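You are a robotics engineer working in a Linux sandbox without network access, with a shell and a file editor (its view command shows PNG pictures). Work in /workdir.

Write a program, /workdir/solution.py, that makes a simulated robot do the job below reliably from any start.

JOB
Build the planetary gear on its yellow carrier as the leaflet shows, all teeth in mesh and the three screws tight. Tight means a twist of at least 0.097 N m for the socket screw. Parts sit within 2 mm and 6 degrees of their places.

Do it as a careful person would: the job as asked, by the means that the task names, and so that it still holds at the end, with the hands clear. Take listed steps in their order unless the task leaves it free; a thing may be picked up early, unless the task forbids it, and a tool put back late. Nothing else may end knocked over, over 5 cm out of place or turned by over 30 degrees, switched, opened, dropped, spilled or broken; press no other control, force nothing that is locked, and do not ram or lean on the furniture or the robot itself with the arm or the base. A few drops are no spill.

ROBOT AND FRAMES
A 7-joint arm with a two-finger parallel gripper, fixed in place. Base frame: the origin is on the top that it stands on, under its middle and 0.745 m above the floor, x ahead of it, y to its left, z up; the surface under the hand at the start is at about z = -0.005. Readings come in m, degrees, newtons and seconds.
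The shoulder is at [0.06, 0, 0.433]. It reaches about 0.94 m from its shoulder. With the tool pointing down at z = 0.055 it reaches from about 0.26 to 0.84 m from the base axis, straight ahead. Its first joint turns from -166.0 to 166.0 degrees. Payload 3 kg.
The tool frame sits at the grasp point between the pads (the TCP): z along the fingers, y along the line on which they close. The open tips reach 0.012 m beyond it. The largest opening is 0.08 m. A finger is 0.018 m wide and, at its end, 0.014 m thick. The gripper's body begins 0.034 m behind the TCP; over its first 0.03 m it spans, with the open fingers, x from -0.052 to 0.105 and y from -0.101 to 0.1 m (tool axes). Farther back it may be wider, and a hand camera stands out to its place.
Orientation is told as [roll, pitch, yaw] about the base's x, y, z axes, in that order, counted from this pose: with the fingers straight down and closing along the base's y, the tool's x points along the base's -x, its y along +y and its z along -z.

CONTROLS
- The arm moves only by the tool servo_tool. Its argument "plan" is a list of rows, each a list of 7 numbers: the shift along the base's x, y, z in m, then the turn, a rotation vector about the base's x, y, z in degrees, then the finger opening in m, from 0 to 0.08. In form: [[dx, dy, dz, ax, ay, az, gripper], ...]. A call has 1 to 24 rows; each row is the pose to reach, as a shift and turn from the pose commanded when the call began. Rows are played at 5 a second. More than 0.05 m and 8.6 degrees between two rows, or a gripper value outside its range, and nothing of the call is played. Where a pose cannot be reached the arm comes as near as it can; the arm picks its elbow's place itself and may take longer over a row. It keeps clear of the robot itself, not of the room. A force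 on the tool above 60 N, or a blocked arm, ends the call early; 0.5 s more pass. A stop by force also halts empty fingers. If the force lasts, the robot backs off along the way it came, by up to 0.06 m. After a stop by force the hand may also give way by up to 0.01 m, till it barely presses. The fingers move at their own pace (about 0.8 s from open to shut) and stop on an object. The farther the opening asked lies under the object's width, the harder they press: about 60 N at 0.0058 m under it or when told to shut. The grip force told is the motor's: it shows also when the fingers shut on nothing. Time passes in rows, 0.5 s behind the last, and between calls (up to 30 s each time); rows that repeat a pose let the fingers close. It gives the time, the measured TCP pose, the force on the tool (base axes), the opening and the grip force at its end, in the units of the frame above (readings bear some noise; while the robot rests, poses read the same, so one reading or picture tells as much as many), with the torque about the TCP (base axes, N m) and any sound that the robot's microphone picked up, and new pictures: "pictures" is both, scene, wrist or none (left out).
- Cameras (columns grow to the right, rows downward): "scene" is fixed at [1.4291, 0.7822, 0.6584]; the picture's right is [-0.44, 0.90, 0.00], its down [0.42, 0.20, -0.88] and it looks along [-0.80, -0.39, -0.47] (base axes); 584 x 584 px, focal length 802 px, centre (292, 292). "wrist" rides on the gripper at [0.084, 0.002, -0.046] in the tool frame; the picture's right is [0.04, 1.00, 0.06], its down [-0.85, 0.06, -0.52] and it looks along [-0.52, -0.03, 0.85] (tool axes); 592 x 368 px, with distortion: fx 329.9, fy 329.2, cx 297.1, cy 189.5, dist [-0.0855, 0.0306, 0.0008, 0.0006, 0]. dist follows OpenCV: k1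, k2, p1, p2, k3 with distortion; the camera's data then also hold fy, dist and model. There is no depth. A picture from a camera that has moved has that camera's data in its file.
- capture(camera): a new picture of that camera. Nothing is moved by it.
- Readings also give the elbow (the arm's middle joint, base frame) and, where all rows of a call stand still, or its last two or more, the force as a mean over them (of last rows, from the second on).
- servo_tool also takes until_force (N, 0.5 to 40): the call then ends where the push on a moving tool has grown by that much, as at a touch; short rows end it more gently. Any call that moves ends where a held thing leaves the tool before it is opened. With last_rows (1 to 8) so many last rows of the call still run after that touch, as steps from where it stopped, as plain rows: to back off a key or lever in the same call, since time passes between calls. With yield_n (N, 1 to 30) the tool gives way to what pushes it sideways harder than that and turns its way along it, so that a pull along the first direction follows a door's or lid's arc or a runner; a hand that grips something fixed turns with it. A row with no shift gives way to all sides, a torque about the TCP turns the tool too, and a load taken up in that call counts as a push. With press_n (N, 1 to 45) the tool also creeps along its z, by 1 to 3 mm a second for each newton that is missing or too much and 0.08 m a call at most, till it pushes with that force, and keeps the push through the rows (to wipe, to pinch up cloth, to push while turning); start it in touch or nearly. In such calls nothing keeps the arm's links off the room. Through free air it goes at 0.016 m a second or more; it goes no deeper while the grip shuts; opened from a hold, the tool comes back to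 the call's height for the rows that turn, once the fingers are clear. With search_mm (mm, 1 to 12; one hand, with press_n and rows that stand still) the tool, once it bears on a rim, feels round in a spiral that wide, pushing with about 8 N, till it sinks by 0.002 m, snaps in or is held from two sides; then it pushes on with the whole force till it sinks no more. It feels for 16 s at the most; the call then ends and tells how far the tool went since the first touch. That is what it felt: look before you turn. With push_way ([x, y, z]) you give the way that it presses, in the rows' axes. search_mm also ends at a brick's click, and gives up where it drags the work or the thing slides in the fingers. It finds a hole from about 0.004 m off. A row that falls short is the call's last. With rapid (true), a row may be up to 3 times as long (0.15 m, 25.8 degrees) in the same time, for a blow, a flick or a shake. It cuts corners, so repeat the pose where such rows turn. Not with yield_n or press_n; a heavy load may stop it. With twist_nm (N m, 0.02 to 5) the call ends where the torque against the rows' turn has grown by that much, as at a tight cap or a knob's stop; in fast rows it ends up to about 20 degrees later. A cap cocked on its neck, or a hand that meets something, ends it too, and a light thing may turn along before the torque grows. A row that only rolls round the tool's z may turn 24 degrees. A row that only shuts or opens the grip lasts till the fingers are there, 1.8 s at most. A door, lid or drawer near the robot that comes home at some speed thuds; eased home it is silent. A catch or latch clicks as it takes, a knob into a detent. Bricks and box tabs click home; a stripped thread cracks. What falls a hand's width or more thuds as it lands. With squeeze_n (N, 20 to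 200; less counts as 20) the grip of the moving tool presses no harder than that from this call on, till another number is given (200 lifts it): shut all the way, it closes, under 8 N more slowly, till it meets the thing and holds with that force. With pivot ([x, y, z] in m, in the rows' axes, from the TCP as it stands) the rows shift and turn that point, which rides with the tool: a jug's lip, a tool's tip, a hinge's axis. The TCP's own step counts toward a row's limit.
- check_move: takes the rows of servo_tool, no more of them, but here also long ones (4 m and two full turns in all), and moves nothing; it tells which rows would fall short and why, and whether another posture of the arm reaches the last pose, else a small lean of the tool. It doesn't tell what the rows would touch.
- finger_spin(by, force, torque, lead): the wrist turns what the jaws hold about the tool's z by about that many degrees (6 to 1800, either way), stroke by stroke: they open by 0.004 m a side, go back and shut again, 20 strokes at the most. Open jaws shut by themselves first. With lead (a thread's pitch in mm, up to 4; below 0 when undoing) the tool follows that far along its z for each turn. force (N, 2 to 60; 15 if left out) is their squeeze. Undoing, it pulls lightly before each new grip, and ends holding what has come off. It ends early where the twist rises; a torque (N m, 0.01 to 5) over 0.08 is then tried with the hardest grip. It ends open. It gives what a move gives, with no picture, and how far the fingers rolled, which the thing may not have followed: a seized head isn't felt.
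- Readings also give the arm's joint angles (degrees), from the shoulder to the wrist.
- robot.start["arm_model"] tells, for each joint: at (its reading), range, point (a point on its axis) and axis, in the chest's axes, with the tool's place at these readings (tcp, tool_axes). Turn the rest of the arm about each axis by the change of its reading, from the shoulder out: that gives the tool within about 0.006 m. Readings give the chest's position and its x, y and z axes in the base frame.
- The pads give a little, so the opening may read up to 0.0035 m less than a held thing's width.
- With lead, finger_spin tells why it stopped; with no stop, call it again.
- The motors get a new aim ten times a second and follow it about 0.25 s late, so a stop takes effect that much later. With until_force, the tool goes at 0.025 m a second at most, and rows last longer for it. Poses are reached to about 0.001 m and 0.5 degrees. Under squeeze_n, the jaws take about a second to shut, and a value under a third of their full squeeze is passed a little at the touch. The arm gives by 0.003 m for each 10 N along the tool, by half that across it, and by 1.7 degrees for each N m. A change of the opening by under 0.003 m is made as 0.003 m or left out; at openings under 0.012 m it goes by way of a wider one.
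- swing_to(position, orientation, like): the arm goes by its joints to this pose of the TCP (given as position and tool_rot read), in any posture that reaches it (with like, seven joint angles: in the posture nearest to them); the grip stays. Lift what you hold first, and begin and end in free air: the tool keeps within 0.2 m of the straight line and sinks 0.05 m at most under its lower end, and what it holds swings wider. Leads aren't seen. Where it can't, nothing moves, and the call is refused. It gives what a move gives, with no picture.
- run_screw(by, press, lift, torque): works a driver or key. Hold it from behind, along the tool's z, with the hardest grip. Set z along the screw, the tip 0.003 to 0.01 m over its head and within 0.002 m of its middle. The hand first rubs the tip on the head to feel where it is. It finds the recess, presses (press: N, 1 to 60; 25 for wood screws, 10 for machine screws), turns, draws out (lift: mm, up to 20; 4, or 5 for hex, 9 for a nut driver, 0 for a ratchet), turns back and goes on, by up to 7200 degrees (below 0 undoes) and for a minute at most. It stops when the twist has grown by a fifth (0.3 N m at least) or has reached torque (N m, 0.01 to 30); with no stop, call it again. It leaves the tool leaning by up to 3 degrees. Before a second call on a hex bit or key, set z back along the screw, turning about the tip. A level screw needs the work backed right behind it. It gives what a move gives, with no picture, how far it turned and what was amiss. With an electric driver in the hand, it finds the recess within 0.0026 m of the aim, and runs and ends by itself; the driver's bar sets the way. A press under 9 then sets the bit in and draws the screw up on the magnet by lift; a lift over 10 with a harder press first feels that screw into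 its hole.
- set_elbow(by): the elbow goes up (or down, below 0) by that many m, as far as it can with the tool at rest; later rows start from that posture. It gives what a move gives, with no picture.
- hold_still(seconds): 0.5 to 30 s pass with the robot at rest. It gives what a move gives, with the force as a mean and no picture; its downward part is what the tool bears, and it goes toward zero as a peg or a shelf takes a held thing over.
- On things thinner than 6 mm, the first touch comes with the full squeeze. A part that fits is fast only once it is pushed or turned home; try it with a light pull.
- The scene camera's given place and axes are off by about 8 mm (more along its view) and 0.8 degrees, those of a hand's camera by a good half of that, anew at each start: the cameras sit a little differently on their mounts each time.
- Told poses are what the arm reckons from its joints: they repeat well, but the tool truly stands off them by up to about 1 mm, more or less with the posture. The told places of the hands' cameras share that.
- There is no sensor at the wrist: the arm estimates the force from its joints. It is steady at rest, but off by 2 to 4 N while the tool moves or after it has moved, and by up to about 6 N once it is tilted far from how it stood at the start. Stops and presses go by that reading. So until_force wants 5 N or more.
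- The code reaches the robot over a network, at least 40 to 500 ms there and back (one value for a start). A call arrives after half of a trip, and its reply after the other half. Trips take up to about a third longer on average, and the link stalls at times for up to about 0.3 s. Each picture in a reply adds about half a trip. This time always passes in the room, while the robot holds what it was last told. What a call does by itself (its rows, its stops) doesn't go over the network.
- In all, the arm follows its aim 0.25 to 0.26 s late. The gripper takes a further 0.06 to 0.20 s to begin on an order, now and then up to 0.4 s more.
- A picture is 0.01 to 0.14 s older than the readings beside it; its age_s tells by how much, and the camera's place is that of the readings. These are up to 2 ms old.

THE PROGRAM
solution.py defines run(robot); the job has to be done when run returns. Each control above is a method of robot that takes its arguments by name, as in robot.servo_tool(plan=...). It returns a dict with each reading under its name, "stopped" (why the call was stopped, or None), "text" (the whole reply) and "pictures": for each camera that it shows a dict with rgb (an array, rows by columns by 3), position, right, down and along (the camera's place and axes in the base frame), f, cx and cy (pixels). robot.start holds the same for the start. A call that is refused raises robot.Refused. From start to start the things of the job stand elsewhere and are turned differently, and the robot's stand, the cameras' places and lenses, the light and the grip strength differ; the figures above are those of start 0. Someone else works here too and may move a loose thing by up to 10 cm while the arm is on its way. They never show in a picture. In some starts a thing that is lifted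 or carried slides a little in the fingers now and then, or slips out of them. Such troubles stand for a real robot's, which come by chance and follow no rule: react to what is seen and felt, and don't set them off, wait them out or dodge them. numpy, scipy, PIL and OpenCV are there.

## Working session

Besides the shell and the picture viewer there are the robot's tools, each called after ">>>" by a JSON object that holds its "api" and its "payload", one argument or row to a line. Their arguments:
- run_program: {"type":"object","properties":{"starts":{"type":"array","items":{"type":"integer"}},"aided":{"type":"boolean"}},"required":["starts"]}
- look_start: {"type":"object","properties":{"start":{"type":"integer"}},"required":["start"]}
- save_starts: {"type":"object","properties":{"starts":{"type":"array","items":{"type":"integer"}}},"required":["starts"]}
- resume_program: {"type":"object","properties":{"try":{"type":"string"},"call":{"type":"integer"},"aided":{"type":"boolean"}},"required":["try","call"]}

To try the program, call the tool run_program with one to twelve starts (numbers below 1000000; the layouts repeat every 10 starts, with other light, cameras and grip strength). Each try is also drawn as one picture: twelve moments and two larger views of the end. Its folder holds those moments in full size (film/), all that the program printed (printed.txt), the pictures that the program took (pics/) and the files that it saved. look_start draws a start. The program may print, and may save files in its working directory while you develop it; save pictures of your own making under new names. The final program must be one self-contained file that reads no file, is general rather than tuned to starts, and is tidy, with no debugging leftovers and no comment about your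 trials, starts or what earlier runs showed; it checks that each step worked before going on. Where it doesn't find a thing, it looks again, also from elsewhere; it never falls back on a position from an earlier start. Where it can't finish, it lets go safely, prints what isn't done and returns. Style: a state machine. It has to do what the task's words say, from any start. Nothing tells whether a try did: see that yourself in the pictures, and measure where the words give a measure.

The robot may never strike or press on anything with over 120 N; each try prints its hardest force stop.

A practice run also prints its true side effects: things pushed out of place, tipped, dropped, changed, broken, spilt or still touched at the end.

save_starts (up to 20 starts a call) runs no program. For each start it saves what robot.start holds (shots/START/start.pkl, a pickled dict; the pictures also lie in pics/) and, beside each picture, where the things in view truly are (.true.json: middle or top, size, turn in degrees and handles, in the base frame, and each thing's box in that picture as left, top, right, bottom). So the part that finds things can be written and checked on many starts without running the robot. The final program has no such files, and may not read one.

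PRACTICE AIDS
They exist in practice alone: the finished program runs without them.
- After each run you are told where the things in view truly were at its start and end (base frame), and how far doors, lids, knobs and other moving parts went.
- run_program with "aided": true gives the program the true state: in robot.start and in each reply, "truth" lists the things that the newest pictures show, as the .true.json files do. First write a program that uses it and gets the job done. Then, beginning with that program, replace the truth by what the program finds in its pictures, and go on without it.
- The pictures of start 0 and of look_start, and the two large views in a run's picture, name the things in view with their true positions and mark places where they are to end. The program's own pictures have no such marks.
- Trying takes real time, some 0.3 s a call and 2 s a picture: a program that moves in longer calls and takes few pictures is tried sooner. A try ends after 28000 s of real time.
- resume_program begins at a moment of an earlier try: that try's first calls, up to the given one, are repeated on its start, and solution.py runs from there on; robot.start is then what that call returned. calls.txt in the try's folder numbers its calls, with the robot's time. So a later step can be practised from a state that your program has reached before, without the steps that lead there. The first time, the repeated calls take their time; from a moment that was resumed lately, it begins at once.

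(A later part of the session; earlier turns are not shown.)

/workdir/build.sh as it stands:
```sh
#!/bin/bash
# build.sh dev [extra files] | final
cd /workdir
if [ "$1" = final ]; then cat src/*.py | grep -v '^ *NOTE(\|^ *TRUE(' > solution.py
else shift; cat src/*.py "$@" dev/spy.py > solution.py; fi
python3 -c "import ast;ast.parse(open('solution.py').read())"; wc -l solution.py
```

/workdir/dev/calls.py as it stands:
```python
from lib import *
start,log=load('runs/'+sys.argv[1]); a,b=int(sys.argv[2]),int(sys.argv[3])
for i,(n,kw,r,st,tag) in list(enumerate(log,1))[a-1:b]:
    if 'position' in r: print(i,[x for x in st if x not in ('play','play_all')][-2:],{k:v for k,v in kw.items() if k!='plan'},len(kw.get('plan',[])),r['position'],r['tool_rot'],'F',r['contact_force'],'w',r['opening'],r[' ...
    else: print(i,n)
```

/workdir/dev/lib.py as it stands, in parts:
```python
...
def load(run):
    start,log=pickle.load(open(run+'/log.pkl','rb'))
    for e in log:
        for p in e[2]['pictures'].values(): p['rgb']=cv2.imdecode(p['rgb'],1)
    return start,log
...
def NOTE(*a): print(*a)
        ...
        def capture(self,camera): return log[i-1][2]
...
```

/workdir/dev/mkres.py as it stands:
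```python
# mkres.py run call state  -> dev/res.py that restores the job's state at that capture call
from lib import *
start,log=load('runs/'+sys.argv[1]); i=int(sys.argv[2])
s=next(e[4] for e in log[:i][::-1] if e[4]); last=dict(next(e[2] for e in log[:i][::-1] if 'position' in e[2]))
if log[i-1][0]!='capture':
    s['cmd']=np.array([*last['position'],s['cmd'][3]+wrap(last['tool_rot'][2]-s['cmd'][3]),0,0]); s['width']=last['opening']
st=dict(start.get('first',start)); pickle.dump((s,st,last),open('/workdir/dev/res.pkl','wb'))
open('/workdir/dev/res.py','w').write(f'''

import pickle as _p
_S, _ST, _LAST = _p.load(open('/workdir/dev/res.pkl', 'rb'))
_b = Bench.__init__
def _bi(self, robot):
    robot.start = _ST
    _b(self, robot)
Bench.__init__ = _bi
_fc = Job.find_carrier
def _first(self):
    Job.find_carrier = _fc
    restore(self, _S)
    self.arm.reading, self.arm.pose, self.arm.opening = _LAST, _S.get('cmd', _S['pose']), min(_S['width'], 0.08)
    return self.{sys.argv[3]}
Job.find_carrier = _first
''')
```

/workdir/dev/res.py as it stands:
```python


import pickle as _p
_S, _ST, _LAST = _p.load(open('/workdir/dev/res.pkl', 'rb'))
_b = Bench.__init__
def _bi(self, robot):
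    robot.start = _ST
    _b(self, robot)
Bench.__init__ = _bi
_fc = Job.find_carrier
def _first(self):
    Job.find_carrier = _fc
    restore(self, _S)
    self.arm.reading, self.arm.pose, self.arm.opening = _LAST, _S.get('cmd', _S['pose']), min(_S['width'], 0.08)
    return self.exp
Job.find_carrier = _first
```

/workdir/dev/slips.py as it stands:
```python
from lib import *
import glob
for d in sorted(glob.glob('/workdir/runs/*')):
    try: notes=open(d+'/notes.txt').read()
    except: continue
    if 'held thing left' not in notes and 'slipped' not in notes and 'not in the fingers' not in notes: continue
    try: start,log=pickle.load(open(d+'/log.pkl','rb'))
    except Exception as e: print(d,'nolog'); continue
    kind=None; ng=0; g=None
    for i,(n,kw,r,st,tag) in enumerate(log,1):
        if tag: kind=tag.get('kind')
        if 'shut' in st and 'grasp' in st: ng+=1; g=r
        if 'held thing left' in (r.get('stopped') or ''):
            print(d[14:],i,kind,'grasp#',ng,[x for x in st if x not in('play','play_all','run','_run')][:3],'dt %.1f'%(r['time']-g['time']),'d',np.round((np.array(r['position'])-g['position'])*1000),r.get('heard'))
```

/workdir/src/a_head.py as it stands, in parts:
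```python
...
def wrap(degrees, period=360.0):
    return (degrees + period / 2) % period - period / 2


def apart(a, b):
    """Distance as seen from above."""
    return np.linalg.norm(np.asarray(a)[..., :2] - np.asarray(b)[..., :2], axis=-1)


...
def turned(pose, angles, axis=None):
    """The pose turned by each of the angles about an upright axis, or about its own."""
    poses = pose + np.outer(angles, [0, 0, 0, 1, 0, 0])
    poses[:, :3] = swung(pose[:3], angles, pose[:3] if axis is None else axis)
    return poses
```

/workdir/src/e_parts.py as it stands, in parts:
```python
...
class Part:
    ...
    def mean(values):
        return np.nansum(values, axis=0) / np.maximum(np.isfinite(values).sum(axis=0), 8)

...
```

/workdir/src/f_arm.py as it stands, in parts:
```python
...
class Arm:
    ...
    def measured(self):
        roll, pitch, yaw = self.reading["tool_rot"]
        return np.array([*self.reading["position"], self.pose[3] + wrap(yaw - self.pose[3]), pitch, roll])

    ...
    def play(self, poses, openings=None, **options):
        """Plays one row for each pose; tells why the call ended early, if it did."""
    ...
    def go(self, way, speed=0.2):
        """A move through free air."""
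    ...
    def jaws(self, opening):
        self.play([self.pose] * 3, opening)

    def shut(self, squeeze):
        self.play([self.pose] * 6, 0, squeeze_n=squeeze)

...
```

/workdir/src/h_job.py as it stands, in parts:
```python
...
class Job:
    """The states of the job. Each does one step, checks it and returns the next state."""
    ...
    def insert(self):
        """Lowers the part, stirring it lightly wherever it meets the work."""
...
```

```bash
cd /workdir/dev && sed -i "s/kind=None; ng=0; g=None/kind=None; ng=0; g=dict(time=0,position=[0,0,0])/; s/if 'shut' in st and 'grasp' in st/if 'squeeze_n' in kw and 'grasp' in st/" slips.py && python3 slips.py
```

```text
007_start0 89 thrust button grasp# 1 ['grasp', 'go', 'follow'] dt 2.6 d [ 0. -0. 56.] None
009_start0 634 socket screw grasp# 18 ['tighten'] dt 53.4 d [ 398. -117.   40.] None
022_start38 414 planet gear grasp# 10 ['carry', 'look_at_carrier', 'travel'] dt 5.4 d [ 94. 100. 101.] thud
022_start38 746 spacer collar grasp# 17 ['carry', 'look_at_carrier', 'travel'] dt 4.9 d [62. 46. 86.] None
027_start41 561 spacer collar grasp# 15 ['grasp', 'go'] dt 1.9 d [ 0.  1. 16.] None
027_start45 332 planet gear grasp# 8 ['carry', 'look_at_carrier', 'travel'] dt 6.3 d [97. 14. 98.] thud
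027_start48 312 planet gear grasp# 8 ['grasp', 'go'] dt 3.1 d [-0.  1. 84.] None
031_start53 126 thrust washer grasp# 2 ['carry', 'look_at_carrier', 'travel'] dt 6.4 d [142. -13. 109.] None
031_start56 332 needle bearing grasp# 7 ['grasp', 'go'] dt 2.8 d [-0. -0. 66.] None
031_start56 1127 socket screw grasp# 22 ['recover', 'let_go', 'travel'] dt 148.2 d [-234. -219.  128.] thud
031_start57 122 thrust washer grasp# 2 ['carry', 'look_at_carrier', 'travel'] dt 5.4 d [-161.  -33.  104.] thud
031_start59 648 spacer collar grasp# 15 ['carry', 'look_at_carrier', 'travel'] dt 6.2 d [94. 70. 77.] None
```

```bash
cd /workdir && ls runs/031_start56; for d in runs/027* runs/031*; do echo -n "${d:5} "; grep ' tighten' $d/notes.txt | grep -v '!' | cut -d' ' -f3- | tr -d "'" | sed 's/0\.0/0/g' | tr '\n' ' '; echo; done; grep -h ' tighten' runs/01[0-9]*/notes.txt runs/02[0-6]*/notes.txt | grep -v '!' | grep -v '\[' | cut -c1-120 | tail -30
```

```text
calls.txt
film
film.png
log.pkl
notes.txt
pics
printed.txt
solution.py
027_start40 
027_start41 [before, 0.5, 0.5, 0.5, 0, 0, x, 0.5, end] [before, 0, 0, 0, 0, 0, 0, end] [before, 0, 0, 0, 0, 0, 0, end] 
027_start42 [before, 0.5, 0, 0, 0, 0, x, x, x, 0, end] [before, 0, 0, 0, 0.5, 0, x, 0.5, end] [before, 0, 0, 0, 0, 0, 0, end] 
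027_start43 [before, 0, 0, 0, 0, 0, x, 0, end] [before, 0, 0.5, 0, 0, 0, x, x, 0, end] [before, 0, -0.5, 0, -0.5, 0, x, -0.5, end] 
027_start44 [before, 0, 0, 0, 0, 0, x, x, 0, end] [before, 0, 0, -0.5, 0, 0, x, x, x, x, 0, end] [before, 0, 0, 0, 0, 0, x, 0, end] 
027_start45 [before, 0, 0, 0, 0, 0, x, 0, end] [before, 0, 0, 0, 0, 0, x, x, x, 0.5, end] [before, 0, 0, 0, 0, 0, x, 0, end] 
027_start46 [before, 0, 0, 0, 0, 0, x, x, 0, end] [before, 0, 0, -0.5, 0, 0, 0, end] [before, 0, 0, 0.5, 0, 0, 0, end] 
027_start47 [before, 0, 0, 0, 0, 0, 0, end] [before, -0.5, -0.5, -0.5, -0.5, -0.5, x, x, -0.5, end] [before, 0, 0, 0, 0, 0, x, 0, end] 
027_start48 [before, 0, 0, 0, 0, 0, 0, end] [before, 0, 0, 0, 0, 0, x, x, 0, end] [before, 0, 0, 0, 0, -0.5, 0, end] 
027_start49 [before, 0, 0, -0.5, 0, 0, 0, end] [before, 0, 0, 0, 0, 0, 0, end] [before, 0, 0, 0, -0.5, 0, 0, end] 
031_start40 [before, 0, 0, 0, 0, 0, x, 0, end] [before, 0, 0, 0, 0, 0, x, x, 0, end] [before, 0, 0, 0, 0, 0, x, x, x, x, x, x, 0, end] 
031_start51 [before, 0, 0, -0.5, -0.5, -0.5, -0.5, end] [before, 0, 0, 0, -0.5, 0, x, x, 0, end] [before, 0, -3.5, end] 
031_start52 [before, 0, 0, 0, 0, 0, x, x, x, 0, end] [before, 0, 0, 0, 0, 0, 0, end] [before, 0, 0, 0, 0, 0, 0, end] 
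031_start53 
031_start54 [before, 0, 0, 0, 0, 0, 0, end] [before, 0, 0, 0, 0, 0, x, 0.5, end] [before, 0, 0, 0, 0, -0.5, x, x, 0, end] 
031_start55 [before, 0, -18.0, end] [before, -0.5, -0.5, 0, 0, 0, 0, end] [before, 0, 0, 0, 0, 0, 0, end] 
031_start56 [before, -0.5, -6.5, end] [before, 0, -0.5, 0, -0.5, 3.5, x, -20, end] 
031_start57 [before, 0, 0, 0, 0, 0, x, 0, end] [before, 0, 0, 0, 0, 0, 0, end] [before, 0, 0, 0, 0, 0, 0, end] 
031_start58 [before, 0, 0, 0, 0, 0, x, x, 0, end] [before, 0.5, 0, 0, 0, 0, 0, end] [before, 0, 0, 0, 0, 0.5, 0, end] 
031_start59 [before, -8.0, end] [before, -9.0, end] [before, -4.0, end] 
904 tighten x0/-1.0/0.0 0/-1.0/0.5 0/-1.0/0.0 1/-1.0/0.0 1/-1.0/0.0 1/-1.0/0.0 1/-1.0/0.0 1/-1.0/0.0 2/-1.0/0.0 2/-1.0/0
1031 tighten 0 0 0 0 1 1 1 6 6
1223 tighten x0 x0 x0/0.0/-0.5 x0 x0/0.0/-0.5 x1/0.0/-0.5 x1 x1/0.0/-0.5 1/0.0/-0.5 1/0.0/-0.5 1 1 1/0.0/-0.5 2 2/0.0/-0
1039 tighten 0 0 1/0.0/0.5 2/0.0/0.5 5 5 5 6 6
1190 tighten x0 x0 x1 x1 x2 0 0 0 0 1 2/-1.0/-0.5 2/-1.0/-1.0 3/-1.0/-1.0 5/-1.0/-1.0
1314 tighten -2/-1.0/0.0 -1/-1.0/0.0 -1/-1.0/0.0 0/-1.0/0.0 0/-1.0/0.0 0/-1.0/0.0 1/-1.0/0.0 1/-1.0/0.0 3/-1.0/-0.5
```

```bash
cd /workdir && grep -n 'proud\|keeper\|tighten' runs/031_start59/notes.txt | cut -c1-100; cd dev; python3 calls.py 031_start59 1100 1160 | cut -c1-190
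```

```text
3:45 stock keeper plate [0.4887 0.572 0.0186] 0.92
25:73 stock keeper plate [0.4887 0.572 0.0186] 0.96
101:277 stock keeper plate [0.4886 0.5729 0.0186] 0.93
118:302 stock keeper plate [0.4886 0.5729 0.0186] 0.98
256:685 stock keeper plate [0.4878 0.572 0.0186] 0.94
261:694 stock keeper plate [0.4878 0.572 0.0186] 0.98
278:729 ===== keeper plate 0
280:735 measure keeper plate [0.488 0.5723 0.0201] moved [0.1971 0.3226 1.45] alike 1.0 support 1.0 
297:793 keeper 0.3191
298:796 proud 4.781
299:820 proud -0.3193
300:831 tighten ['before', -8.0, 'end']
372:1037 keeper 0.3191
373:1040 proud 4.981
374:1065 proud 0.0807
375:1076 tighten ['before', -9.0, 'end']
385:1110 keeper 0.4191
386:1113 proud 4.681
387:1137 proud 0.1807
388:1148 tighten ['before', -4.0, 'end']Traceback (most recent call last):
  File "/workdir/dev/calls.py", line 2, in <module>
    start,log=load('runs/'+sys.argv[1]); a,b=int(sys.argv[2]),int(sys.argv[3])
              ~~~~^^^^^^^^^^^^^^^^^^^^^
  File "/workdir/dev/lib.py", line 8, in load
    start,log=pickle.load(open(run+'/log.pkl','rb'))
                          ~~~~^^^^^^^^^^^^^^^^^^^^^
FileNotFoundError: [Errno 2] No such file or directory: 'runs/031_start59/log.pkl'
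```

```bash
cd /workdir && python3 dev/calls.py 031_start59 1104 1150 | cut -c1-170 | awk 'NR<14 || NR>26'; python3 - <<'E'
import sys; sys.path.insert(0,'dev')
from lib import *
for run,a,b in (('031_start59',1116,1148),('031_start40',1120,1180)):
    start,log=pickle.load(open('runs/'+run+'/log.pkl','rb'))
    print(run,[(i,st[-2][:6] if st[-1]=='play' else st[-1][:6],r['wrist_torque'][2]) for i,(n,kw,r,st,tag) in enumerate(log,1) if a<=i<=b and 'wrist_torque' in r and st[-2] in('run_down','hard_stroke')])
E
```

```text
1104 ['travel', 'go'] {} 9 [0.4174, 0.4344, 0.1397] [-0.4, 0.0, -26.9] F [-0.5, -1.1, 0.5] w 0.0802 0.0 
1105 capture
1106 ['touch', 'jaws'] {} 3 [0.4173, 0.4343, 0.1395] [-0.4, 0.1, -26.9] F [-0.4, -1.0, 0.6] w 0.0141 0.1 
1107 check_move
1108 ['travel', 'go'] {} 4 [0.4059, 0.4377, 0.0874] [-0.1, -0.1, -27.4] F [-0.2, -1.1, 0.7] w 0.0141 0.1 
1109 ['feel', 'probe'] {'until_force': 7} 13 [0.4061, 0.4375, 0.0683] [-0.1, -0.1, -27.4] F [0.4, -0.3, 2.0] w 0.0141 0.2 row 12: the f
1110 ['touch', 'go'] {} 4 [0.4061, 0.4372, 0.0877] [-0.1, -0.1, -27.3] F [-0.3, -0.3, -0.8] w 0.0141 0.0 
1111 ['gauge_screw', 'go'] {} 3 [0.4067, 0.4369, 0.0836] [-0.1, -0.1, -27.4] F [-0.3, -0.5, 0.2] w 0.0141 0.0 
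1112 ['gauge_screw', 'shut'] {'squeeze_n': 20} 6 [0.4066, 0.437, 0.0836] [-0.1, -0.1, -27.4] F [-0.2, -0.5, 0.4] w 0.0 24.3 
1113 ['feel', 'probe'] {'until_force': 6} 9 [0.4068, 0.4371, 0.0786] [-0.1, -0.1, -27.4] F [0.1, -1.1, 0.7] w 0.0 23.3 row 6: the fo
1114 ['gauge_screw', 'go'] {} 3 [0.4065, 0.4363, 0.0811] [-0.1, -0.1, -27.4] F [-0.6, -0.8, 0.0] w 0.0 24.2 
1115 ['gauge_screw', 'jaws'] {} 3 [0.4066, 0.4364, 0.082] [-0.1, -0.1, -27.4] F [-1.1, -1.5, -0.2] w 0.0141 0.0 
1116 ['feel', 'probe'] {'until_force': 7} 8 [0.4062, 0.4373, 0.0702] [-0.1, -0.1, -27.4] F [-0.1, -1.3, 0.6] w 0.0141 0.1 
1130 ['run', 'run_down'] {'squeeze_n': 20} 20 [0.4062, 0.4365, 0.0705] [0.2, 0.0, -54.9] F [0.0, -1.5, -0.2] w 0.0141 0.0 
1131 ['run', 'run_down'] {'squeeze_n': 20} 20 [0.406, 0.4367, 0.0701] [0.1, 0.1, -55.1] F [0.8, -0.9, -0.6] w 0.0141 0.0 
1132 ['run', 'run_down'] {'squeeze_n': 20} 20 [0.4062, 0.4378, 0.0695] [-0.3, 0.2, -55.0] F [-0.5, 0.0, 0.0] w 0.0141 0.0 
1133 ['run', 'run_down'] {'squeeze_n': 20} 20 [0.4066, 0.4374, 0.0695] [0.0, 0.3, -55.1] F [0.2, -2.3, 1.1] w 0.0137 0.0 
1134 ['run', 'run_down'] {'squeeze_n': 20} 20 [0.4067, 0.4368, 0.0698] [0.0, 0.2, -55.2] F [-0.1, -0.3, 1.9] w 0.0137 0.0 
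1135 ['gauge_screw', 'go'] {} 7 [0.4059, 0.4369, 0.084] [0.1, 0.2, -27.0] F [0.2, -0.6, 0.6] w 0.0137 0.0 
1136 ['gauge_screw', 'shut'] {'squeeze_n': 20} 6 [0.406, 0.4369, 0.084] [0.1, 0.2, -27.1] F [0.3, -0.9, 0.8] w 0.0 0.0 
1137 ['feel', 'probe'] {'until_force': 6} 9 [0.4068, 0.4367, 0.0741] [0.1, 0.2, -27.1] F [0.2, -2.4, 1.6] w 0.0 0.2 row 9: the fo
1138 ['gauge_screw', 'go'] {} 3 [0.4063, 0.4367, 0.0766] [0.1, 0.2, -27.1] F [0.7, -1.6, 0.8] w 0.0 0.1 
1139 ['gauge_screw', 'jaws'] {} 3 [0.4063, 0.4367, 0.0765] [0.1, 0.2, -27.1] F [0.8, -1.6, 0.9] w 0.0141 0.0 
1140 ['feel', 'probe'] {'until_force': 7} 5 [0.4063, 0.4369, 0.0693] [0.1, 0.2, -27.1] F [-0.1, -2.5, 1.7] w 0.0141 0.1 
1141 ['tighten', 'go'] {} 5 [0.4062, 0.4368, 0.0686] [-0.3, 0.0, -49.2] F [1.1, -0.5, 1.2] w 0.0141 0.2 
1142 capture
1143 ['hard_stroke', 'go'] {} 4 [0.4063, 0.4369, 0.0686] [-0.3, 0.1, -35.3] F [0.1, -1.3, 0.1] w 0.0141 0.1 
1144 ['hard_stroke', 'shut'] {'squeeze_n': 200} 6 [0.4064, 0.4368, 0.0697] [-0.3, 0.1, -35.4] F [-0.1, -1.9, 0.6] w 0.008 31.7 
1145 ['tighten', 'hard_stroke'] {} 3 [0.4061, 0.437, 0.0697] [0.3, 0.0, -49.2] F [-0.8, -0.9, 1.4] w 0.008 32.0 
1146 ['hard_stroke', 'jaws'] {} 3 [0.4061, 0.437, 0.0697] [0.3, 0.0, -49.2] F [-0.4, -0.6, 0.7] w 0.0141 0.0 
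1147 ['hard_stroke', 'go'] {} 2 [0.4061, 0.437, 0.0697] [0.3, 0.0, -49.2] F [-0.6, -0.9, 0.7] w 0.0141 0.1 
1148 capture
1149 check_move
1150 ['rise', 'go'] {} 5 [0.4062, 0.4372, 0.1079] [0.3, 0.0, -49.2] F [1.1, -1.6, 0.8] w 0.0141 0.0 
031_start59 [(1117, 'run_do', -0.04), (1118, 'run_do', -0.03), (1119, 'run_do', -0.12), (1120, 'run_do', -0.09), (1121, 'run_do', 0.03), (1122, 'run_do', 0.02), (1123, 'run_do', -0.11), (1124, 'run_do', 0.07), (1125, 'run_do', -0.03), (1126, 'run_do', -0.05), (1127, 'run_do', -0.08), (1128, 'run_do', -0.14), (1129, 'run_do', -0.04), (1130, 'run_do', -0.11), (1131, 'run_do', -0.01), (1132, 'run_do', -0.02), (1133, 'run_do', -0.11), (1134, 'run_do', -0.02), (1145, 'hard_s', 0.01)]
031_start40 [(1121, 'hard_s', 0.34), (1127, 'hard_s', 0.3), (1133, 'hard_s', 0.3), (1139, 'hard_s', 0.39), (1145, 'hard_s', 0.3), (1151, 'hard_s', 0.28), (1157, 'hard_s', 0.43), (1163, 'hard_s', 0.26), (1169, 'hard_s', 0.27), (1175, 'hard_s', 0.41)]
```

```bash
cd /workdir && cat > dev/exp.py <<'E'
def exp(self):
    b, arm = self.bench, self.arm
    end = arm.pose.copy(); end[4:] = 0
    def tr():
        r = self.robot.capture(camera='wrist')
        s = [t['yaw'] for t in r['truth'] if t['name'][:8] == 'socket s' and apart(t['centre'], end) < .02] + [np.nan]
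        c = [t['yaw'] for t in r['truth'] if t['name'][:8] == 'planet c'] + [np.nan]
        return np.array([s[0], c[0]])
    y0 = tr()
    def sweep(tag, angles, look=True):
        out = []
        for a in angles:
            arm.play(np.linspace(arm.pose, turned(end, [a])[0], 4))
            out.append('%d:%.2f' % (a, arm.reading['wrist_torque'][2]) + ('(%.0f,%.0f)' % tuple(wrap(tr() - y0)) if look else ''))
        NOTE(tag, arm.reading['finger_force'], ' '.join(out))
    sweep('open back', range(10, 61, 10), False)
    sweep('open fwd', range(50, -1, -10), False)
    arm.shut(200)
    sweep('undo', range(10, 61, 10))
    sweep('redo', range(54, -19, -6))
    arm.jaws(0.0141)
Job.exp = exp
E
python3 dev/mkres.py 031_start59 1142 exp && ./build.sh dev dev/res.py dev/exp.py
```

```text
1834 solution.py
```

>>> {"api": "resume_program", "payload": {
  "try": "031_start59",
  "call": 1142,
  "aided": true
}}

```text
start 59: the program ran to its end; ended at 2299 s after 53 calls; force stops 0; side effects: none; picture: runs/033_start59/film.png
truly, at the start (base frame, m): thrust washer middle [0.391, 0.188, 0.019], turned 53.0 degrees; thrust washer middle [0.347, 0.226, 0.019], turned -128.0 degrees; thrust washer middle [0.304, 0.263, 0.019], turned -113.0 degrees; needle bearing middle [0.358, 0.126, 0.017], turned -151.0 degrees; needle bearing middle [0.314, 0.18, 0.017], turned 115.0 degrees; needle bearing middle [0.263, 0.19, 0.017], turned -139.0 degrees; planet gear middle [0.319, 0.1, 0.017], turned 149.0 degrees; planet gear middle [0.264, 0.127, 0.017], turned 11.0 degrees; planet gear middle [0.22, 0.164, 0.017], turned 36.0 degrees; spacer collar middle [0.266, 0.04, 0.021], turned 50.0 degrees; spacer collar middle [0.222, 0.077, 0.021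], turned 50.0 degrees; spacer collar middle [0.178, 0.114, 0.021], turned 50.0 degrees; thrust button middle [0.191, 0.317, 0.001], turned 28.0 degrees; sun gear middle [0.124, 0.286, 0.027], turned 24.0 degrees; ring gear middle [0.627, 0.433, 0.009], turned 57.0 degrees; keeper plate middle [0.481, 0.575, 0.008], turned 74.0 degrees
truly, at the end (base frame, m): thrust washer middle [0.461, 0.43, 0.018], turned 166.0 degrees; planet gear middle [0.428, 0.386, 0.03], turned 67.0 degrees; planet gear middle [0.461, 0.43, 0.03], turned -50.0 degrees; planet gear middle [0.407, 0.437, 0.03], turned -25.0 degrees; spacer collar middle [0.428, 0.386, 0.043], turned -48.0 degrees; spacer collar middle [0.461, 0.43, 0.043], turned 30.0 degrees; spacer collar middle [0.406, 0.437, 0.043], turned -21.0 degrees; sun gear middle [0.432, 0.417, 0.049], turned -35.0 degrees; ring gear middle [0.431, 0.417, 0.028], turned 18.0 degrees; keeper plate middle [0.426, 0.422, 0.057], turned 53.0 degrees; socket screw middle [0.427, 0.386, 0.051], turned 128.0 degrees; socket screw middle [0.461, 0.43, 0.051], turned 61.0 degrees; socket screw middle [0.406, 0.437, 0.051], turned 109.0 degrees; planet carrier middle [0.432, 0.417, 0.024], turned -67.0 degrees; hex key middle [0.594, 0.635, 0.056], turned 54.0 degrees; leaflet middle [0.157, 0.574, 0.129], turned 38.0 degrees
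Not done, because None: 1 x socket screw not tight
```

```bash
cd /workdir && cat runs/033_start59/notes.txt
```

```text
7 open back 0.0 10:-0.15 20:-0.01 30:-0.08 40:-0.13 50:0.00 60:-0.03
13 open fwd 0.1 50:-0.01 40:-0.05 30:-0.03 20:-0.05 10:-0.03 0:-0.04
26 undo 32.0 10:-0.05(nan,nan) 20:-0.18(nan,nan) 30:0.03(nan,nan) 40:-0.12(nan,nan) 50:-0.10(nan,nan) 60:-0.09(nan,nan)
52 redo 31.7 54:-0.15(nan,nan) 48:-0.04(nan,nan) 42:-0.08(nan,nan) 36:0.04(nan,nan) 30:0.01(nan,nan) 24:0.11(nan,nan) 18:0.07(nan,nan) 12:-0.06(nan,nan) 6:0.17(nan,nan) 0:0.14(nan,nan) -6:0.07(nan,nan) -12:0.40(nan,nan) -18:0.03(nan,nan)
53 cpu 3 113
```

```bash
cd /workdir && sed -i "s/    y0 = tr()/    self.robot.capture(camera='scene'); y0 = tr(); NOTE(y0)/" dev/exp.py && ./build.sh dev dev/res.py dev/exp.py
```

```text
1834 solution.py
```

>>> {"api": "resume_program", "payload": {
  "try": "031_start59",
  "call": 1142,
  "aided": true
}}

```text
start 59: the program ran to its end; ended at 2300 s after 54 calls; force stops 0; side effects: none; picture: runs/034_start59/film.png
truly, at the start (base frame, m): thrust washer middle [0.391, 0.188, 0.019], turned 53.0 degrees; thrust washer middle [0.347, 0.226, 0.019], turned -128.0 degrees; thrust washer middle [0.304, 0.263, 0.019], turned -113.0 degrees; needle bearing middle [0.358, 0.126, 0.017], turned -151.0 degrees; needle bearing middle [0.314, 0.18, 0.017], turned 115.0 degrees; needle bearing middle [0.263, 0.19, 0.017], turned -139.0 degrees; planet gear middle [0.319, 0.1, 0.017], turned 149.0 degrees; planet gear middle [0.264, 0.127, 0.017], turned 11.0 degrees; planet gear middle [0.22, 0.164, 0.017], turned 36.0 degrees; spacer collar middle [0.266, 0.04, 0.021], turned 50.0 degrees; spacer collar middle [0.222, 0.077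, 0.021], turned 50.0 degrees; spacer collar middle [0.178, 0.114, 0.021], turned 50.0 degrees; thrust button middle [0.191, 0.317, 0.001], turned 28.0 degrees; sun gear middle [0.124, 0.286, 0.027], turned 24.0 degrees; ring gear middle [0.627, 0.433, 0.009], turned 57.0 degrees; keeper plate middle [0.481, 0.575, 0.008], turned 74.0 degrees
truly, at the end (base frame, m): thrust washer middle [0.461, 0.429, 0.018], turned 166.0 degrees; planet gear middle [0.428, 0.385, 0.03], turned 67.0 degrees; planet gear middle [0.461, 0.429, 0.03], turned -51.0 degrees; planet gear middle [0.407, 0.436, 0.03], turned -26.0 degrees; spacer collar middle [0.427, 0.385, 0.043], turned -49.0 degrees; spacer collar middle [0.461, 0.429, 0.043], turned 29.0 degrees; spacer collar middle [0.406, 0.436, 0.043], turned -21.0 degrees; sun gear middle [0.432, 0.417, 0.049], turned -35.0 degrees; ring gear middle [0.431, 0.417, 0.028], turned 18.0 degrees; keeper plate middle [0.426, 0.421, 0.057], turned 52.0 degrees; socket screw middle [0.427, 0.385, 0.051], turned 128.0 degrees; socket screw middle [0.461, 0.429, 0.051], turned 60.0 degrees; socket screw middle [0.406, 0.436, 0.051], turned 108.0 degrees; planet carrier middle [0.431, 0.417, 0.024], turned -68.0 degrees; hex key middle [0.594, 0.635, 0.056], turned 54.0 degrees; leaflet middle [0.157, 0.574, 0.129], turned 38.0 degrees
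Not done, because None: 1 x socket screw not tight
```

```bash
cd /workdir && cat runs/034_start59/notes.txt
```

```text
2 [123. -57.]
8 open back 0.0 10:-0.04 20:-0.05 30:-0.11 40:-0.06 50:0.00 60:-0.06
14 open fwd 0.1 50:-0.07 40:0.00 30:-0.02 20:-0.09 10:-0.03 0:-0.08
27 undo 31.7 10:0.02(10,0) 20:-0.01(20,0) 30:0.01(30,0) 40:-0.10(39,0) 50:0.09(49,0) 60:-0.10(60,0)
53 redo 32.7 54:-0.08(53,0) 48:-0.04(48,0) 42:-0.07(41,0) 36:0.00(35,0) 30:-0.01(29,0) 24:0.03(23,0) 18:0.12(17,0) 12:0.09(11,0) 6:-0.03(6,0) 0:0.18(0,0) -6:0.30(-6,-2) -12:0.01(-10,-6) -18:0.13(-15,-11)
54 cpu 1 115
```

```bash
cd /workdir && python3 - <<'E'
import sys,glob; sys.path.insert(0,'dev')
from lib import *
for d in sorted(glob.glob('runs/027*')+glob.glob('runs/031*')):
    start,log=pickle.load(open(d+'/log.pkl','rb'))
    out=[];cur=[];ff=0
    for i,(n,kw,r,st,tag) in enumerate(log):
        if st[-2:]==['hard_stroke','play']:
            cur.append(r['wrist_torque'][2]-log[i+1][2]['wrist_torque'][2]); ff=r['finger_force']
        if 'succeed' in st and cur: out.append(' '.join('%d'%round(c*100) for c in cur)); cur=[]
    print(d[5:],ff,' | '.join(out))
E
```

```text
027_start40 0 
027_start41 38.9 8 15 13 12 16 12 -7 | 6 5 1 0 -12 0 | -15 7 -8 9 8 -5
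027_start42 44.2 0 -9 -5 -3 -2 1 2 -5 0 | 10 11 5 8 15 2 -8 | 16 0 7 10 4 -3
027_start43 45.9 7 2 6 11 11 11 -5 | 17 12 -6 10 1 16 15 -18 | 10 19 5 18 8 11 -10
027_start44 43.5 8 2 10 1 2 2 9 -4 | 1 -8 5 -4 3 1 5 3 3 -1 | 3 1 9 -4 4 4 -10
027_start45 63.2 4 12 14 24 19 18 -8 | 20 27 14 26 20 14 20 25 -9 | 16 17 9 11 12 9 -16
027_start46 50.3 10 4 8 20 22 9 10 -8 | 9 11 -1 5 15 -12 | 22 13 8 12 18 9
027_start47 43.4 17 15 14 11 18 -5 | 22 26 16 7 10 16 7 -8 | 26 19 31 13 16 20 -10
027_start48 47.9 2 9 2 3 10 -13 | -1 -1 3 8 -1 2 6 -1 | 6 7 14 3 5 -10
027_start49 62.9 20 13 11 13 22 -10 | 16 18 -13 21 13 -9 | 22 26 32 11 16 -27
031_start40 54.0 17 20 14 16 16 5 -7 | 8 9 -1 2 -5 -3 -2 -9 | 14 9 6 14 2 12 10 9 7 11 10 -1
031_start51 51.1 16 26 15 21 18 -17 | 14 13 21 22 4 17 15 -10 | 20 6
031_start52 37.4 15 12 19 12 18 18 12 16 -16 | 17 9 19 15 18 -9 | 18 7 15 28 19 5
031_start53 0 
031_start54 52.6 0 -1 -3 -3 2 -2 | -7 4 -7 -3 -4 1 -2 | 1 11 -12 -23 -11 6 3 -8
031_start55 54.0 7 4 | 18 17 12 16 13 -11 | 33 12 11 22 9 -15
031_start56 49.8 34 20 | 35 28 30 7 27 32 -19
031_start57 31.1 8 5 5 -1 15 10 -12 | 8 7 11 10 8 -3 | 3 6 7 4 6 -3
031_start58 55.0 7 -4 8 -4 -6 -2 3 -12 | 11 17 10 20 16 4 | 16 18 9 15 14 -10
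031_start59 32.0 17 | 9 | 8
```

```bash
cd /workdir && python3 - <<'E'
import sys,glob; sys.path.insert(0,'dev')
from lib import *
for d in ['runs/031_start54','runs/027_start44','runs/027_start45','runs/031_start40']:
    start,log=pickle.load(open(d+'/log.pkl','rb'))
    cur=[]
    for i,(n,kw,r,st,tag) in enumerate(log):
        if st[-2:]==['hard_stroke','play'] and 'twist_nm' not in kw:
            cur.append([log[i+k][2]['wrist_torque'][2] for k in (-2,-1,0,1,2)]+[r['opening']*1000,r['finger_force']]+[r['tool_rot'][2]-log[i+1][2]['tool_rot'][2]]+list(r['contact_force']))
        if 'succeed' in st and cur: print(d[5:],np.round(np.mean(cur,0),2)); cur=[]
print(log[1121-1][2]['text'])
print([r['stopped'] for n,kw,r,st,tag in log if 'torque' in (r.get('stopped') or '')][0])
E
```

```text
031_start54 [-0.09 -0.05 -0.08 -0.07 -0.08  8.   53.16 -0.12  0.22 -1.    1.66]
031_start54 [-0.01  0.01 -0.11 -0.07 -0.07  8.   53.18 -0.12 -0.74 -1.42  1.5 ]
031_start54 [-0.03 -0.07 -0.08 -0.02 -0.01  7.36 53.3   0.08  0.68 -0.28  1.96]
027_start44 [ 0.09  0.08  0.15  0.1   0.1   8.1  42.96  0.04  1.02 -0.92  0.  ]
027_start44 [ 0.12  0.15  0.07  0.08  0.08  8.1  43.18  0.    0.56 -1.46 -0.54]
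027_start44 [ 0.09  0.06  0.09  0.06  0.06  7.7  43.06  0.04  0.66 -1.08 -0.76]
027_start45 [ 0.01  0.01  0.14 -0.    0.01  8.   63.22  0.18 -1.98  1.8  -1.16]
027_start45 [ 0.01  0.02  0.19 -0.02 -0.02  7.7  62.98  0.22 -2.46 -1.56 -0.42]
027_start45 [ 0.07  0.15  0.16  0.03  0.03  7.7  62.88  0.24 -0.56  2.   -1.36]
031_start40 [ 0.22  0.24  0.41  0.24  0.24  9.2  54.06  0.06 -0.18 -1.34  2.72]
031_start40 [ 0.25  0.3   0.22  0.2   0.19  8.6  54.12 -0.02  0.18 -0.84  2.72]
031_start40 [ 0.19  0.17  0.3   0.21  0.21  8.9  54.14  0.    0.5  -2.58  2.04]
time: 2218.8
position: [0.4477, 0.2226, 0.0731]
tool_rot: [0.0, 0.4, 90.3]
contact_force: [1.4, -1.8, 1.5]
wrist_torque: [0.23, 0.23, 0.34]
opening: 0.0089
finger_force: 53.6
joint angles: [70.6, 40.1, -29.7, 135.6, 65.7, 20.1, -107.6]
elbow: [0.184, 0.23, 0.629]
joints allow a turn about the tool's z of: [230.0, -200.0]
chest position: [0.0, 0.0, 0.433]
chest axes: [[1.0, 0.0, 0.0], [0.0, 1.0, 0.0], [0.0, 0.0, 1.0]]
stopped in row 5: the torque grew by the amount asked; the commanded pose is now the measured one
```

```bash
cd /workdir && cat > dev/exp.py <<'E'
def exp(self):
    b, arm = self.bench, self.arm
    end = arm.pose.copy(); end[4:] = 0
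    def tr():
        r = self.robot.capture(camera='wrist')
        s = [t['yaw'] for t in r['truth'] if t['name'][:8] == 'socket s' and apart(t['centre'], end) < .02] + [np.nan]
        c = [t['yaw'] for t in r['truth'] if t['name'][:8] == 'planet c'] + [np.nan]
        return np.array([s[0], c[0]])
    self.robot.capture(camera='scene'); y0 = tr()
    def undo(n):
        for _ in range(n):
            arm.go([end]); arm.shut(200); arm.go(turned(end, [50])); arm.jaws(0.0141)
    for tw, step in ((0.11, 3), (0.11, 6), (0.16, 3)):
        undo(3); out = []
        for k in range(11):
            arm.go(turned(end, [24])); arm.shut(200)
            st = arm.play(turned(end, np.arange(24, -1, -step)), twist_nm=tw)
            arm.jaws(0.0141)
            y = wrap(tr() - y0)
            out.append('%s%.0f/%.0f' % ('T' if st else '', wrap(y[0] - y[1]), y[1]))
            if len(out) > 2 and out[-1][0] == out[-2][0] == out[-3][0] == 'T' or k and abs(y[1] - last) > 8: break
            last = y[1]
        NOTE(tw, step, ' '.join(out))
Job.exp = exp
E
./build.sh dev dev/res.py dev/exp.py
```

```text
1836 solution.py
```

>>> {"api": "resume_program", "payload": {
  "try": "031_start59",
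  "call": 1142,
  "aided": true
}}

```text
start 59: the program ran to its end; ended at 2539 s after 178 calls; force stops 0; side effects: none; picture: runs/035_start59/film.png
truly, at the start (base frame, m): thrust washer middle [0.391, 0.188, 0.019], turned 53.0 degrees; thrust washer middle [0.347, 0.226, 0.019], turned -128.0 degrees; thrust washer middle [0.304, 0.263, 0.019], turned -113.0 degrees; needle bearing middle [0.358, 0.126, 0.017], turned -151.0 degrees; needle bearing middle [0.314, 0.18, 0.017], turned 115.0 degrees; needle bearing middle [0.263, 0.19, 0.017], turned -139.0 degrees; planet gear middle [0.319, 0.1, 0.017], turned 149.0 degrees; planet gear middle [0.264, 0.127, 0.017], turned 11.0 degrees; planet gear middle [0.22, 0.164, 0.017], turned 36.0 degrees; spacer collar middle [0.266, 0.04, 0.021], turned 50.0 degrees; spacer collar middle [0.222, 0.077, 0.021], turned 50.0 degrees; spacer collar middle [0.178, 0.114, 0.021], turned 50.0 degrees; thrust button middle [0.191, 0.317, 0.001], turned 28.0 degrees; sun gear middle [0.124, 0.286, 0.027], turned 24.0 degrees; ring gear middle [0.627, 0.433, 0.009], turned 57.0 degrees; keeper plate middle [0.481, 0.575, 0.008], turned 74.0 degrees
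truly, at the end (base frame, m): thrust washer middle [0.427, 0.385, 0.018], turned -8.0 degrees; thrust washer middle [0.462, 0.428, 0.018], turned 164.0 degrees; planet gear middle [0.427, 0.385, 0.03], turned 66.0 degrees; planet gear middle [0.461, 0.427, 0.03], turned -52.0 degrees; planet gear middle [0.407, 0.436, 0.03], turned -27.0 degrees; spacer collar middle [0.427, 0.385, 0.043], turned -50.0 degrees; spacer collar middle [0.462, 0.428, 0.043], turned 28.0 degrees; spacer collar middle [0.407, 0.436, 0.043], turned -22.0 degrees; sun gear middle [0.433, 0.416, 0.049], turned -36.0 degrees; ring gear middle [0.431, 0.416, 0.028], turned 16.0 degrees; keeper plate middle [0.426, 0.421, 0.057], turned 51.0 degrees; socket screw middle [0.427, 0.385, 0.051], turned 127.0 degrees; socket screw middle [0.461, 0.427, 0.051], turned 59.0 degrees; socket screw middle [0.407, 0.436, 0.051], turned 118.0 degrees; planet carrier middle [0.432, 0.416, 0.024], turned -69.0 degrees; hex key middle [0.594, 0.635, 0.056], turned 54.0 degrees
Not done, because None: 1 x socket screw not tight
```

```bash
cd /workdir && grep -v ' ! ' runs/035_start59/notes.txt
```

```text
64 0.11 3 125/0 T114/0 90/0 T83/0 59/0 35/0 12/0 T9/0 T9/0 -2/-12
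121 0.11 6 124/-12 100/-12 T94/-12 T90/-12 66/-12 41/-12 T20/-12 T10/-12 T8/-12
178 0.16 3 133/-12 109/-12 85/-12 61/-12 T39/-12 15/-12 T13/-12 T7/-12 T7/-12
178 cpu 2 125
```

```bash
cd /workdir && grep ' tighten' runs/031_start54/notes.txt | grep -v '!' && cat > dev/exp.py <<'E'
def exp(self):
    b, arm = self.bench, self.arm
    end = arm.pose.copy(); end[4:] = 0
    def tr():
        r = self.robot.capture(camera='wrist')
        s = [t['yaw'] for t in r['truth'] if t['name'][:8] == 'socket s' and apart(t['centre'], end) < .02] + [np.nan]
        c = [t['yaw'] for t in r['truth'] if t['name'][:8] == 'planet c'] + [np.nan]
        return np.array([s[0], c[0]])
    r = self.robot.capture(camera='scene'); y0 = tr()
    NOTE([t for t in r['truth'] if t['name'][:8] == 'socket s'][:1])
    angles = [44, 40, 36, 32, 28, 24, 20, 16, 12, 9, 6, 3, 0, -3, -6]
    T, E = [], []
    for k in range(5):
        arm.go([end]); arm.shut(200); arm.play(turned(end, np.linspace(0, 50, 8)))
        t, e = [], []
        for a in angles:
            arm.play(turned(end, [a]))
            t.append(arm.reading['wrist_torque'][2]); e.append(arm.measured[3] - arm.pose[3])
        arm.jaws(0.0141); T.append(t); E.append(e)
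        NOTE('sweep', np.round(np.array(t) * 100).astype(int), wrap(tr() - y0))
    NOTE('angles', angles); NOTE('mean T', np.round(np.mean(T, 0), 2)); NOTE('mean yaw err', np.round(np.mean(E, 0), 2))
    for tw in (0.11, 0.25):
        out = []
        for k in range(5):
            arm.go(turned(end, [24])); arm.shut(200); t0 = arm.reading['wrist_torque'][2]
            st = arm.play(turned(end, np.arange(24, -1, -3)), twist_nm=tw)
            out.append((t0, (st or '')[11:17], arm.reading['wrist_torque'][2]))
            arm.jaws(0.0141)
        NOTE('twist', tw, out, wrap(tr() - y0))
Job.exp = exp
E
```

```text
745 tighten ['before', 0.0, 0.0, 0.0, 0.0, 0.0, 0.0, 'end']
857 tighten ['before', 0.0, 0.0, 0.0, 0.0, 0.0, 'x', 0.5, 'end']
1016 tighten ['before', 0.0, 0.0, 0.0, 0.0, -0.5, 'x', 'x', 0.0, 'end']
```

```bash
cd /workdir && python3 dev/mkres.py 031_start54 745 exp && ./build.sh dev dev/res.py dev/exp.py
```

```text
1842 solution.py
```

>>> {"api": "resume_program", "payload": {
  "try": "031_start54",
  "call": 745,
  "aided": true
}}

```text
start 54: the program ran to its end; ended at 1448 s after 144 calls; force stops 0; side effects: none; picture: runs/036_start54/film.png
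truly, at the start (base frame, m): thrust washer middle [0.434, 0.045, 0.015], turned -127.0 degrees; thrust washer middle [0.392, 0.08, 0.015], turned 46.0 degrees; thrust washer middle [0.351, 0.114, 0.015], turned 81.0 degrees; needle bearing middle [0.402, 0.018, 0.014], turned 70.0 degrees; needle bearing middle [0.364, 0.021, 0.014], turned 128.0 degrees; needle bearing middle [0.311, 0.086, 0.014], turned -155.0 degrees; planet gear middle [0.363, -0.037, 0.014], turned -116.0 degrees; planet gear middle [0.325, 0.002, 0.014], turned 134.0 degrees; planet gear middle [0.275, 0.022, 0.014], turned 133.0 degrees; spacer collar middle [0.321, -0.093, 0.017], turned -57.0 degrees; spacer collar middle [0.279, -0.059, 0.017], turned 51.0 degrees; spacer collar middle [0.237, -0.025, 0.017], turned 51.0 degrees; thrust button middle [0.298, 0.263, -0.001], turned 58.0 degrees; sun gear middle [0.374, 0.208, 0.025], turned 26.0 degrees; ring gear middle [0.715, 0.386, 0.007], turned 54.0 degrees; keeper plate middle [0.599, 0.468, 0.006], turned 68.0 degrees
truly, at the end (base frame, m): thrust washer middle [0.442, 0.291, 0.016], turned 80.0 degrees; planet gear middle [0.49, 0.318, 0.028], turned -146.0 degrees; planet gear middle [0.443, 0.347, 0.028], turned 143.0 degrees; planet gear middle [0.441, 0.292, 0.028], turned 141.0 degrees; spacer collar middle [0.49, 0.318, 0.041], turned -22.0 degrees; spacer collar middle [0.443, 0.347, 0.041], turned 13.0 degrees; spacer collar middle [0.442, 0.292, 0.041], turned 55.0 degrees; sun gear middle [0.458, 0.319, 0.047], turned 29.0 degrees; ring gear middle [0.458, 0.319, 0.026], turned 79.0 degrees; keeper plate middle [0.454, 0.326, 0.056], turned 28.0 degrees; socket screw middle [0.49, 0.318, 0.049], turned -138.0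 degrees; planet carrier middle [0.458, 0.319, 0.022], turned 28.0 degrees; leaflet middle [0.298, 0.502, 0.118], turned 47.0 degrees; key block middle [0.636, 0.583, 0.019], turned 59.0 degrees; gear parts board middle [0.336, 0.01, 0.006], turned 51.0 degrees
Not done, because None: 3 x socket screw not tight
```

```bash
cd /workdir && grep -v ' ! ' runs/036_start54/notes.txt | cut -c1-400
```

```text
2 [{'name': 'socket screw', 'centre': [0.49, 0.318, 0.049], 'size': [0.009, 0.009, 0.021], 'yaw': -135.0, 'tilt': 0, 'foot_top_z': [0.039, 0.059]}]
22 sweep [-15 -3 -3 -12 -7 -6 0 4 0 -3 -11 0 -5 -11 0] [-1. 0.]
42 sweep [ -7 -11 6 9 7 11 3 8 -5 2 -7 -18 -10 -1 2] [-1. 0.]
62 sweep [-12 -16 -2 -3 2 10 5 -1 2 4 -16 -16 -5 -3 -10] [-1. 0.]
82 sweep [-10 -3 -1 0 -1 -2 4 6 -8 -1 8 -6 -4 -11 -8] [-1. 0.]
102 sweep [ -2 3 -8 -5 -4 -1 -3 -3 7 0 2 -1 -5 -13 3] [-1. 0.]
102 angles [44, 40, 36, 32, 28, 24, 20, 16, 12, 9, 6, 3, 0, -3, -6]
102 mean T [-0.09 -0.06 -0.02 -0.02 -0.01 0.02 0.02 0.03 -0.01 0. -0.05 -0.08 -0.06 -0.08 -0.03]
102 mean yaw err [0.31 0.33 0.25 0.35 0.29 0.37 0.37 0.39 0.21 0.45 0.35 0.29 0.13 0.21 0.13]
123 twist 0.11 [(-0.08, 'row 4:', -0.07), (0.01, 'row 2:', -0.05), (0.04, 'row 4:', -0.01), (-0.03, 'row 3:', -0.1), (-0.08, 'row 4:', -0.09)] [-2. 0.]
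144 twist 0.25 [(0.0, '', -0.11), (-0.03, 'row 4:', 0.01), (0.02, '', -0.01), (-0.14, 'row 5:', -0.03), (-0.07, '', 0.03)] [-3. 0.]
144 cpu 2 110
```

```bash
cd /workdir && ls runs | head -40 | tr '\n' ' '; echo; for d in runs/00[5-9]* runs/01*; do if grep -q 'def exp' $d/solution.py 2>/dev/null || [ $(wc -l < $d/calls.txt) -lt 400 ]; then echo "## $d $(wc -l < $d/calls.txt) $(cat $d/notes.txt $d/printed.txt 2>/dev/null | wc -c)"; fi; done; ls dev
```

```text
002_start0 003_start0 004_start0 005_start0 006_start1 006_start10 006_start2 006_start3 006_start4 006_start5 006_start6 006_start7 006_start8 006_start9 007_start0 008_start0 008_start8 009_start0 009_start8 010_start0 011_start0 012_start0 013_start0 014_start0 015_start0 016_start20 016_start21 016_start22 016_start23 016_start24 016_start25 016_start26 016_start27 016_start28 016_start29 017_start26 018_start26 019_start26 020_start26 021_start26 
## runs/005_start0 107 8745
## runs/006_start1 33 2051
## runs/006_start10 33 1987
## runs/006_start2 33 2050
## runs/006_start3 33 1974
## runs/006_start4 33 2011
## runs/006_start5 33 2004
## runs/006_start6 33 2092
## runs/006_start7 33 1945
## runs/006_start8 33 1986
## runs/006_start9 33 1994
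## runs/007_start0 89 4416
## runs/008_start8 157 7793
## runs/010_start0 619 567
## runs/011_start0 643 2032
## runs/012_start0 644 1845
## runs/013_start0 686 5627
## runs/014_start0 735 1149
## runs/015_start0 704 1569
## runs/016_start20 45 157
## runs/016_start23 302 13495
## runs/016_start28 114 7592
## runs/017_start26 127 3337
## runs/018_start26 278 1716
## runs/019_start26 539 351
cache.pkl
cache.py
cal0.npy
calls.py
ed.py
exp.py
exp1.py
g0.py
g1.py
g2.py
g3.py
g4.py
g5.py
k1.py
layouts.pkl
layouts2.pkl
leaf.pkl
lib.py
m1.py
m2.py
m3.py
m4.py
m5.py
m6.py
mkres.py
mset.pkl
mset.py
p1.py
pics.py
res.pkl
res.py
s1.py
s2.py
s3.py
s4.py
s5.py
s6.py
s7.py
slips.py
sm.py
spy.py
src_v1
src_v2
st.py
sv
sv.py
t1.py
t_survey.py
tw.py
x.py
```

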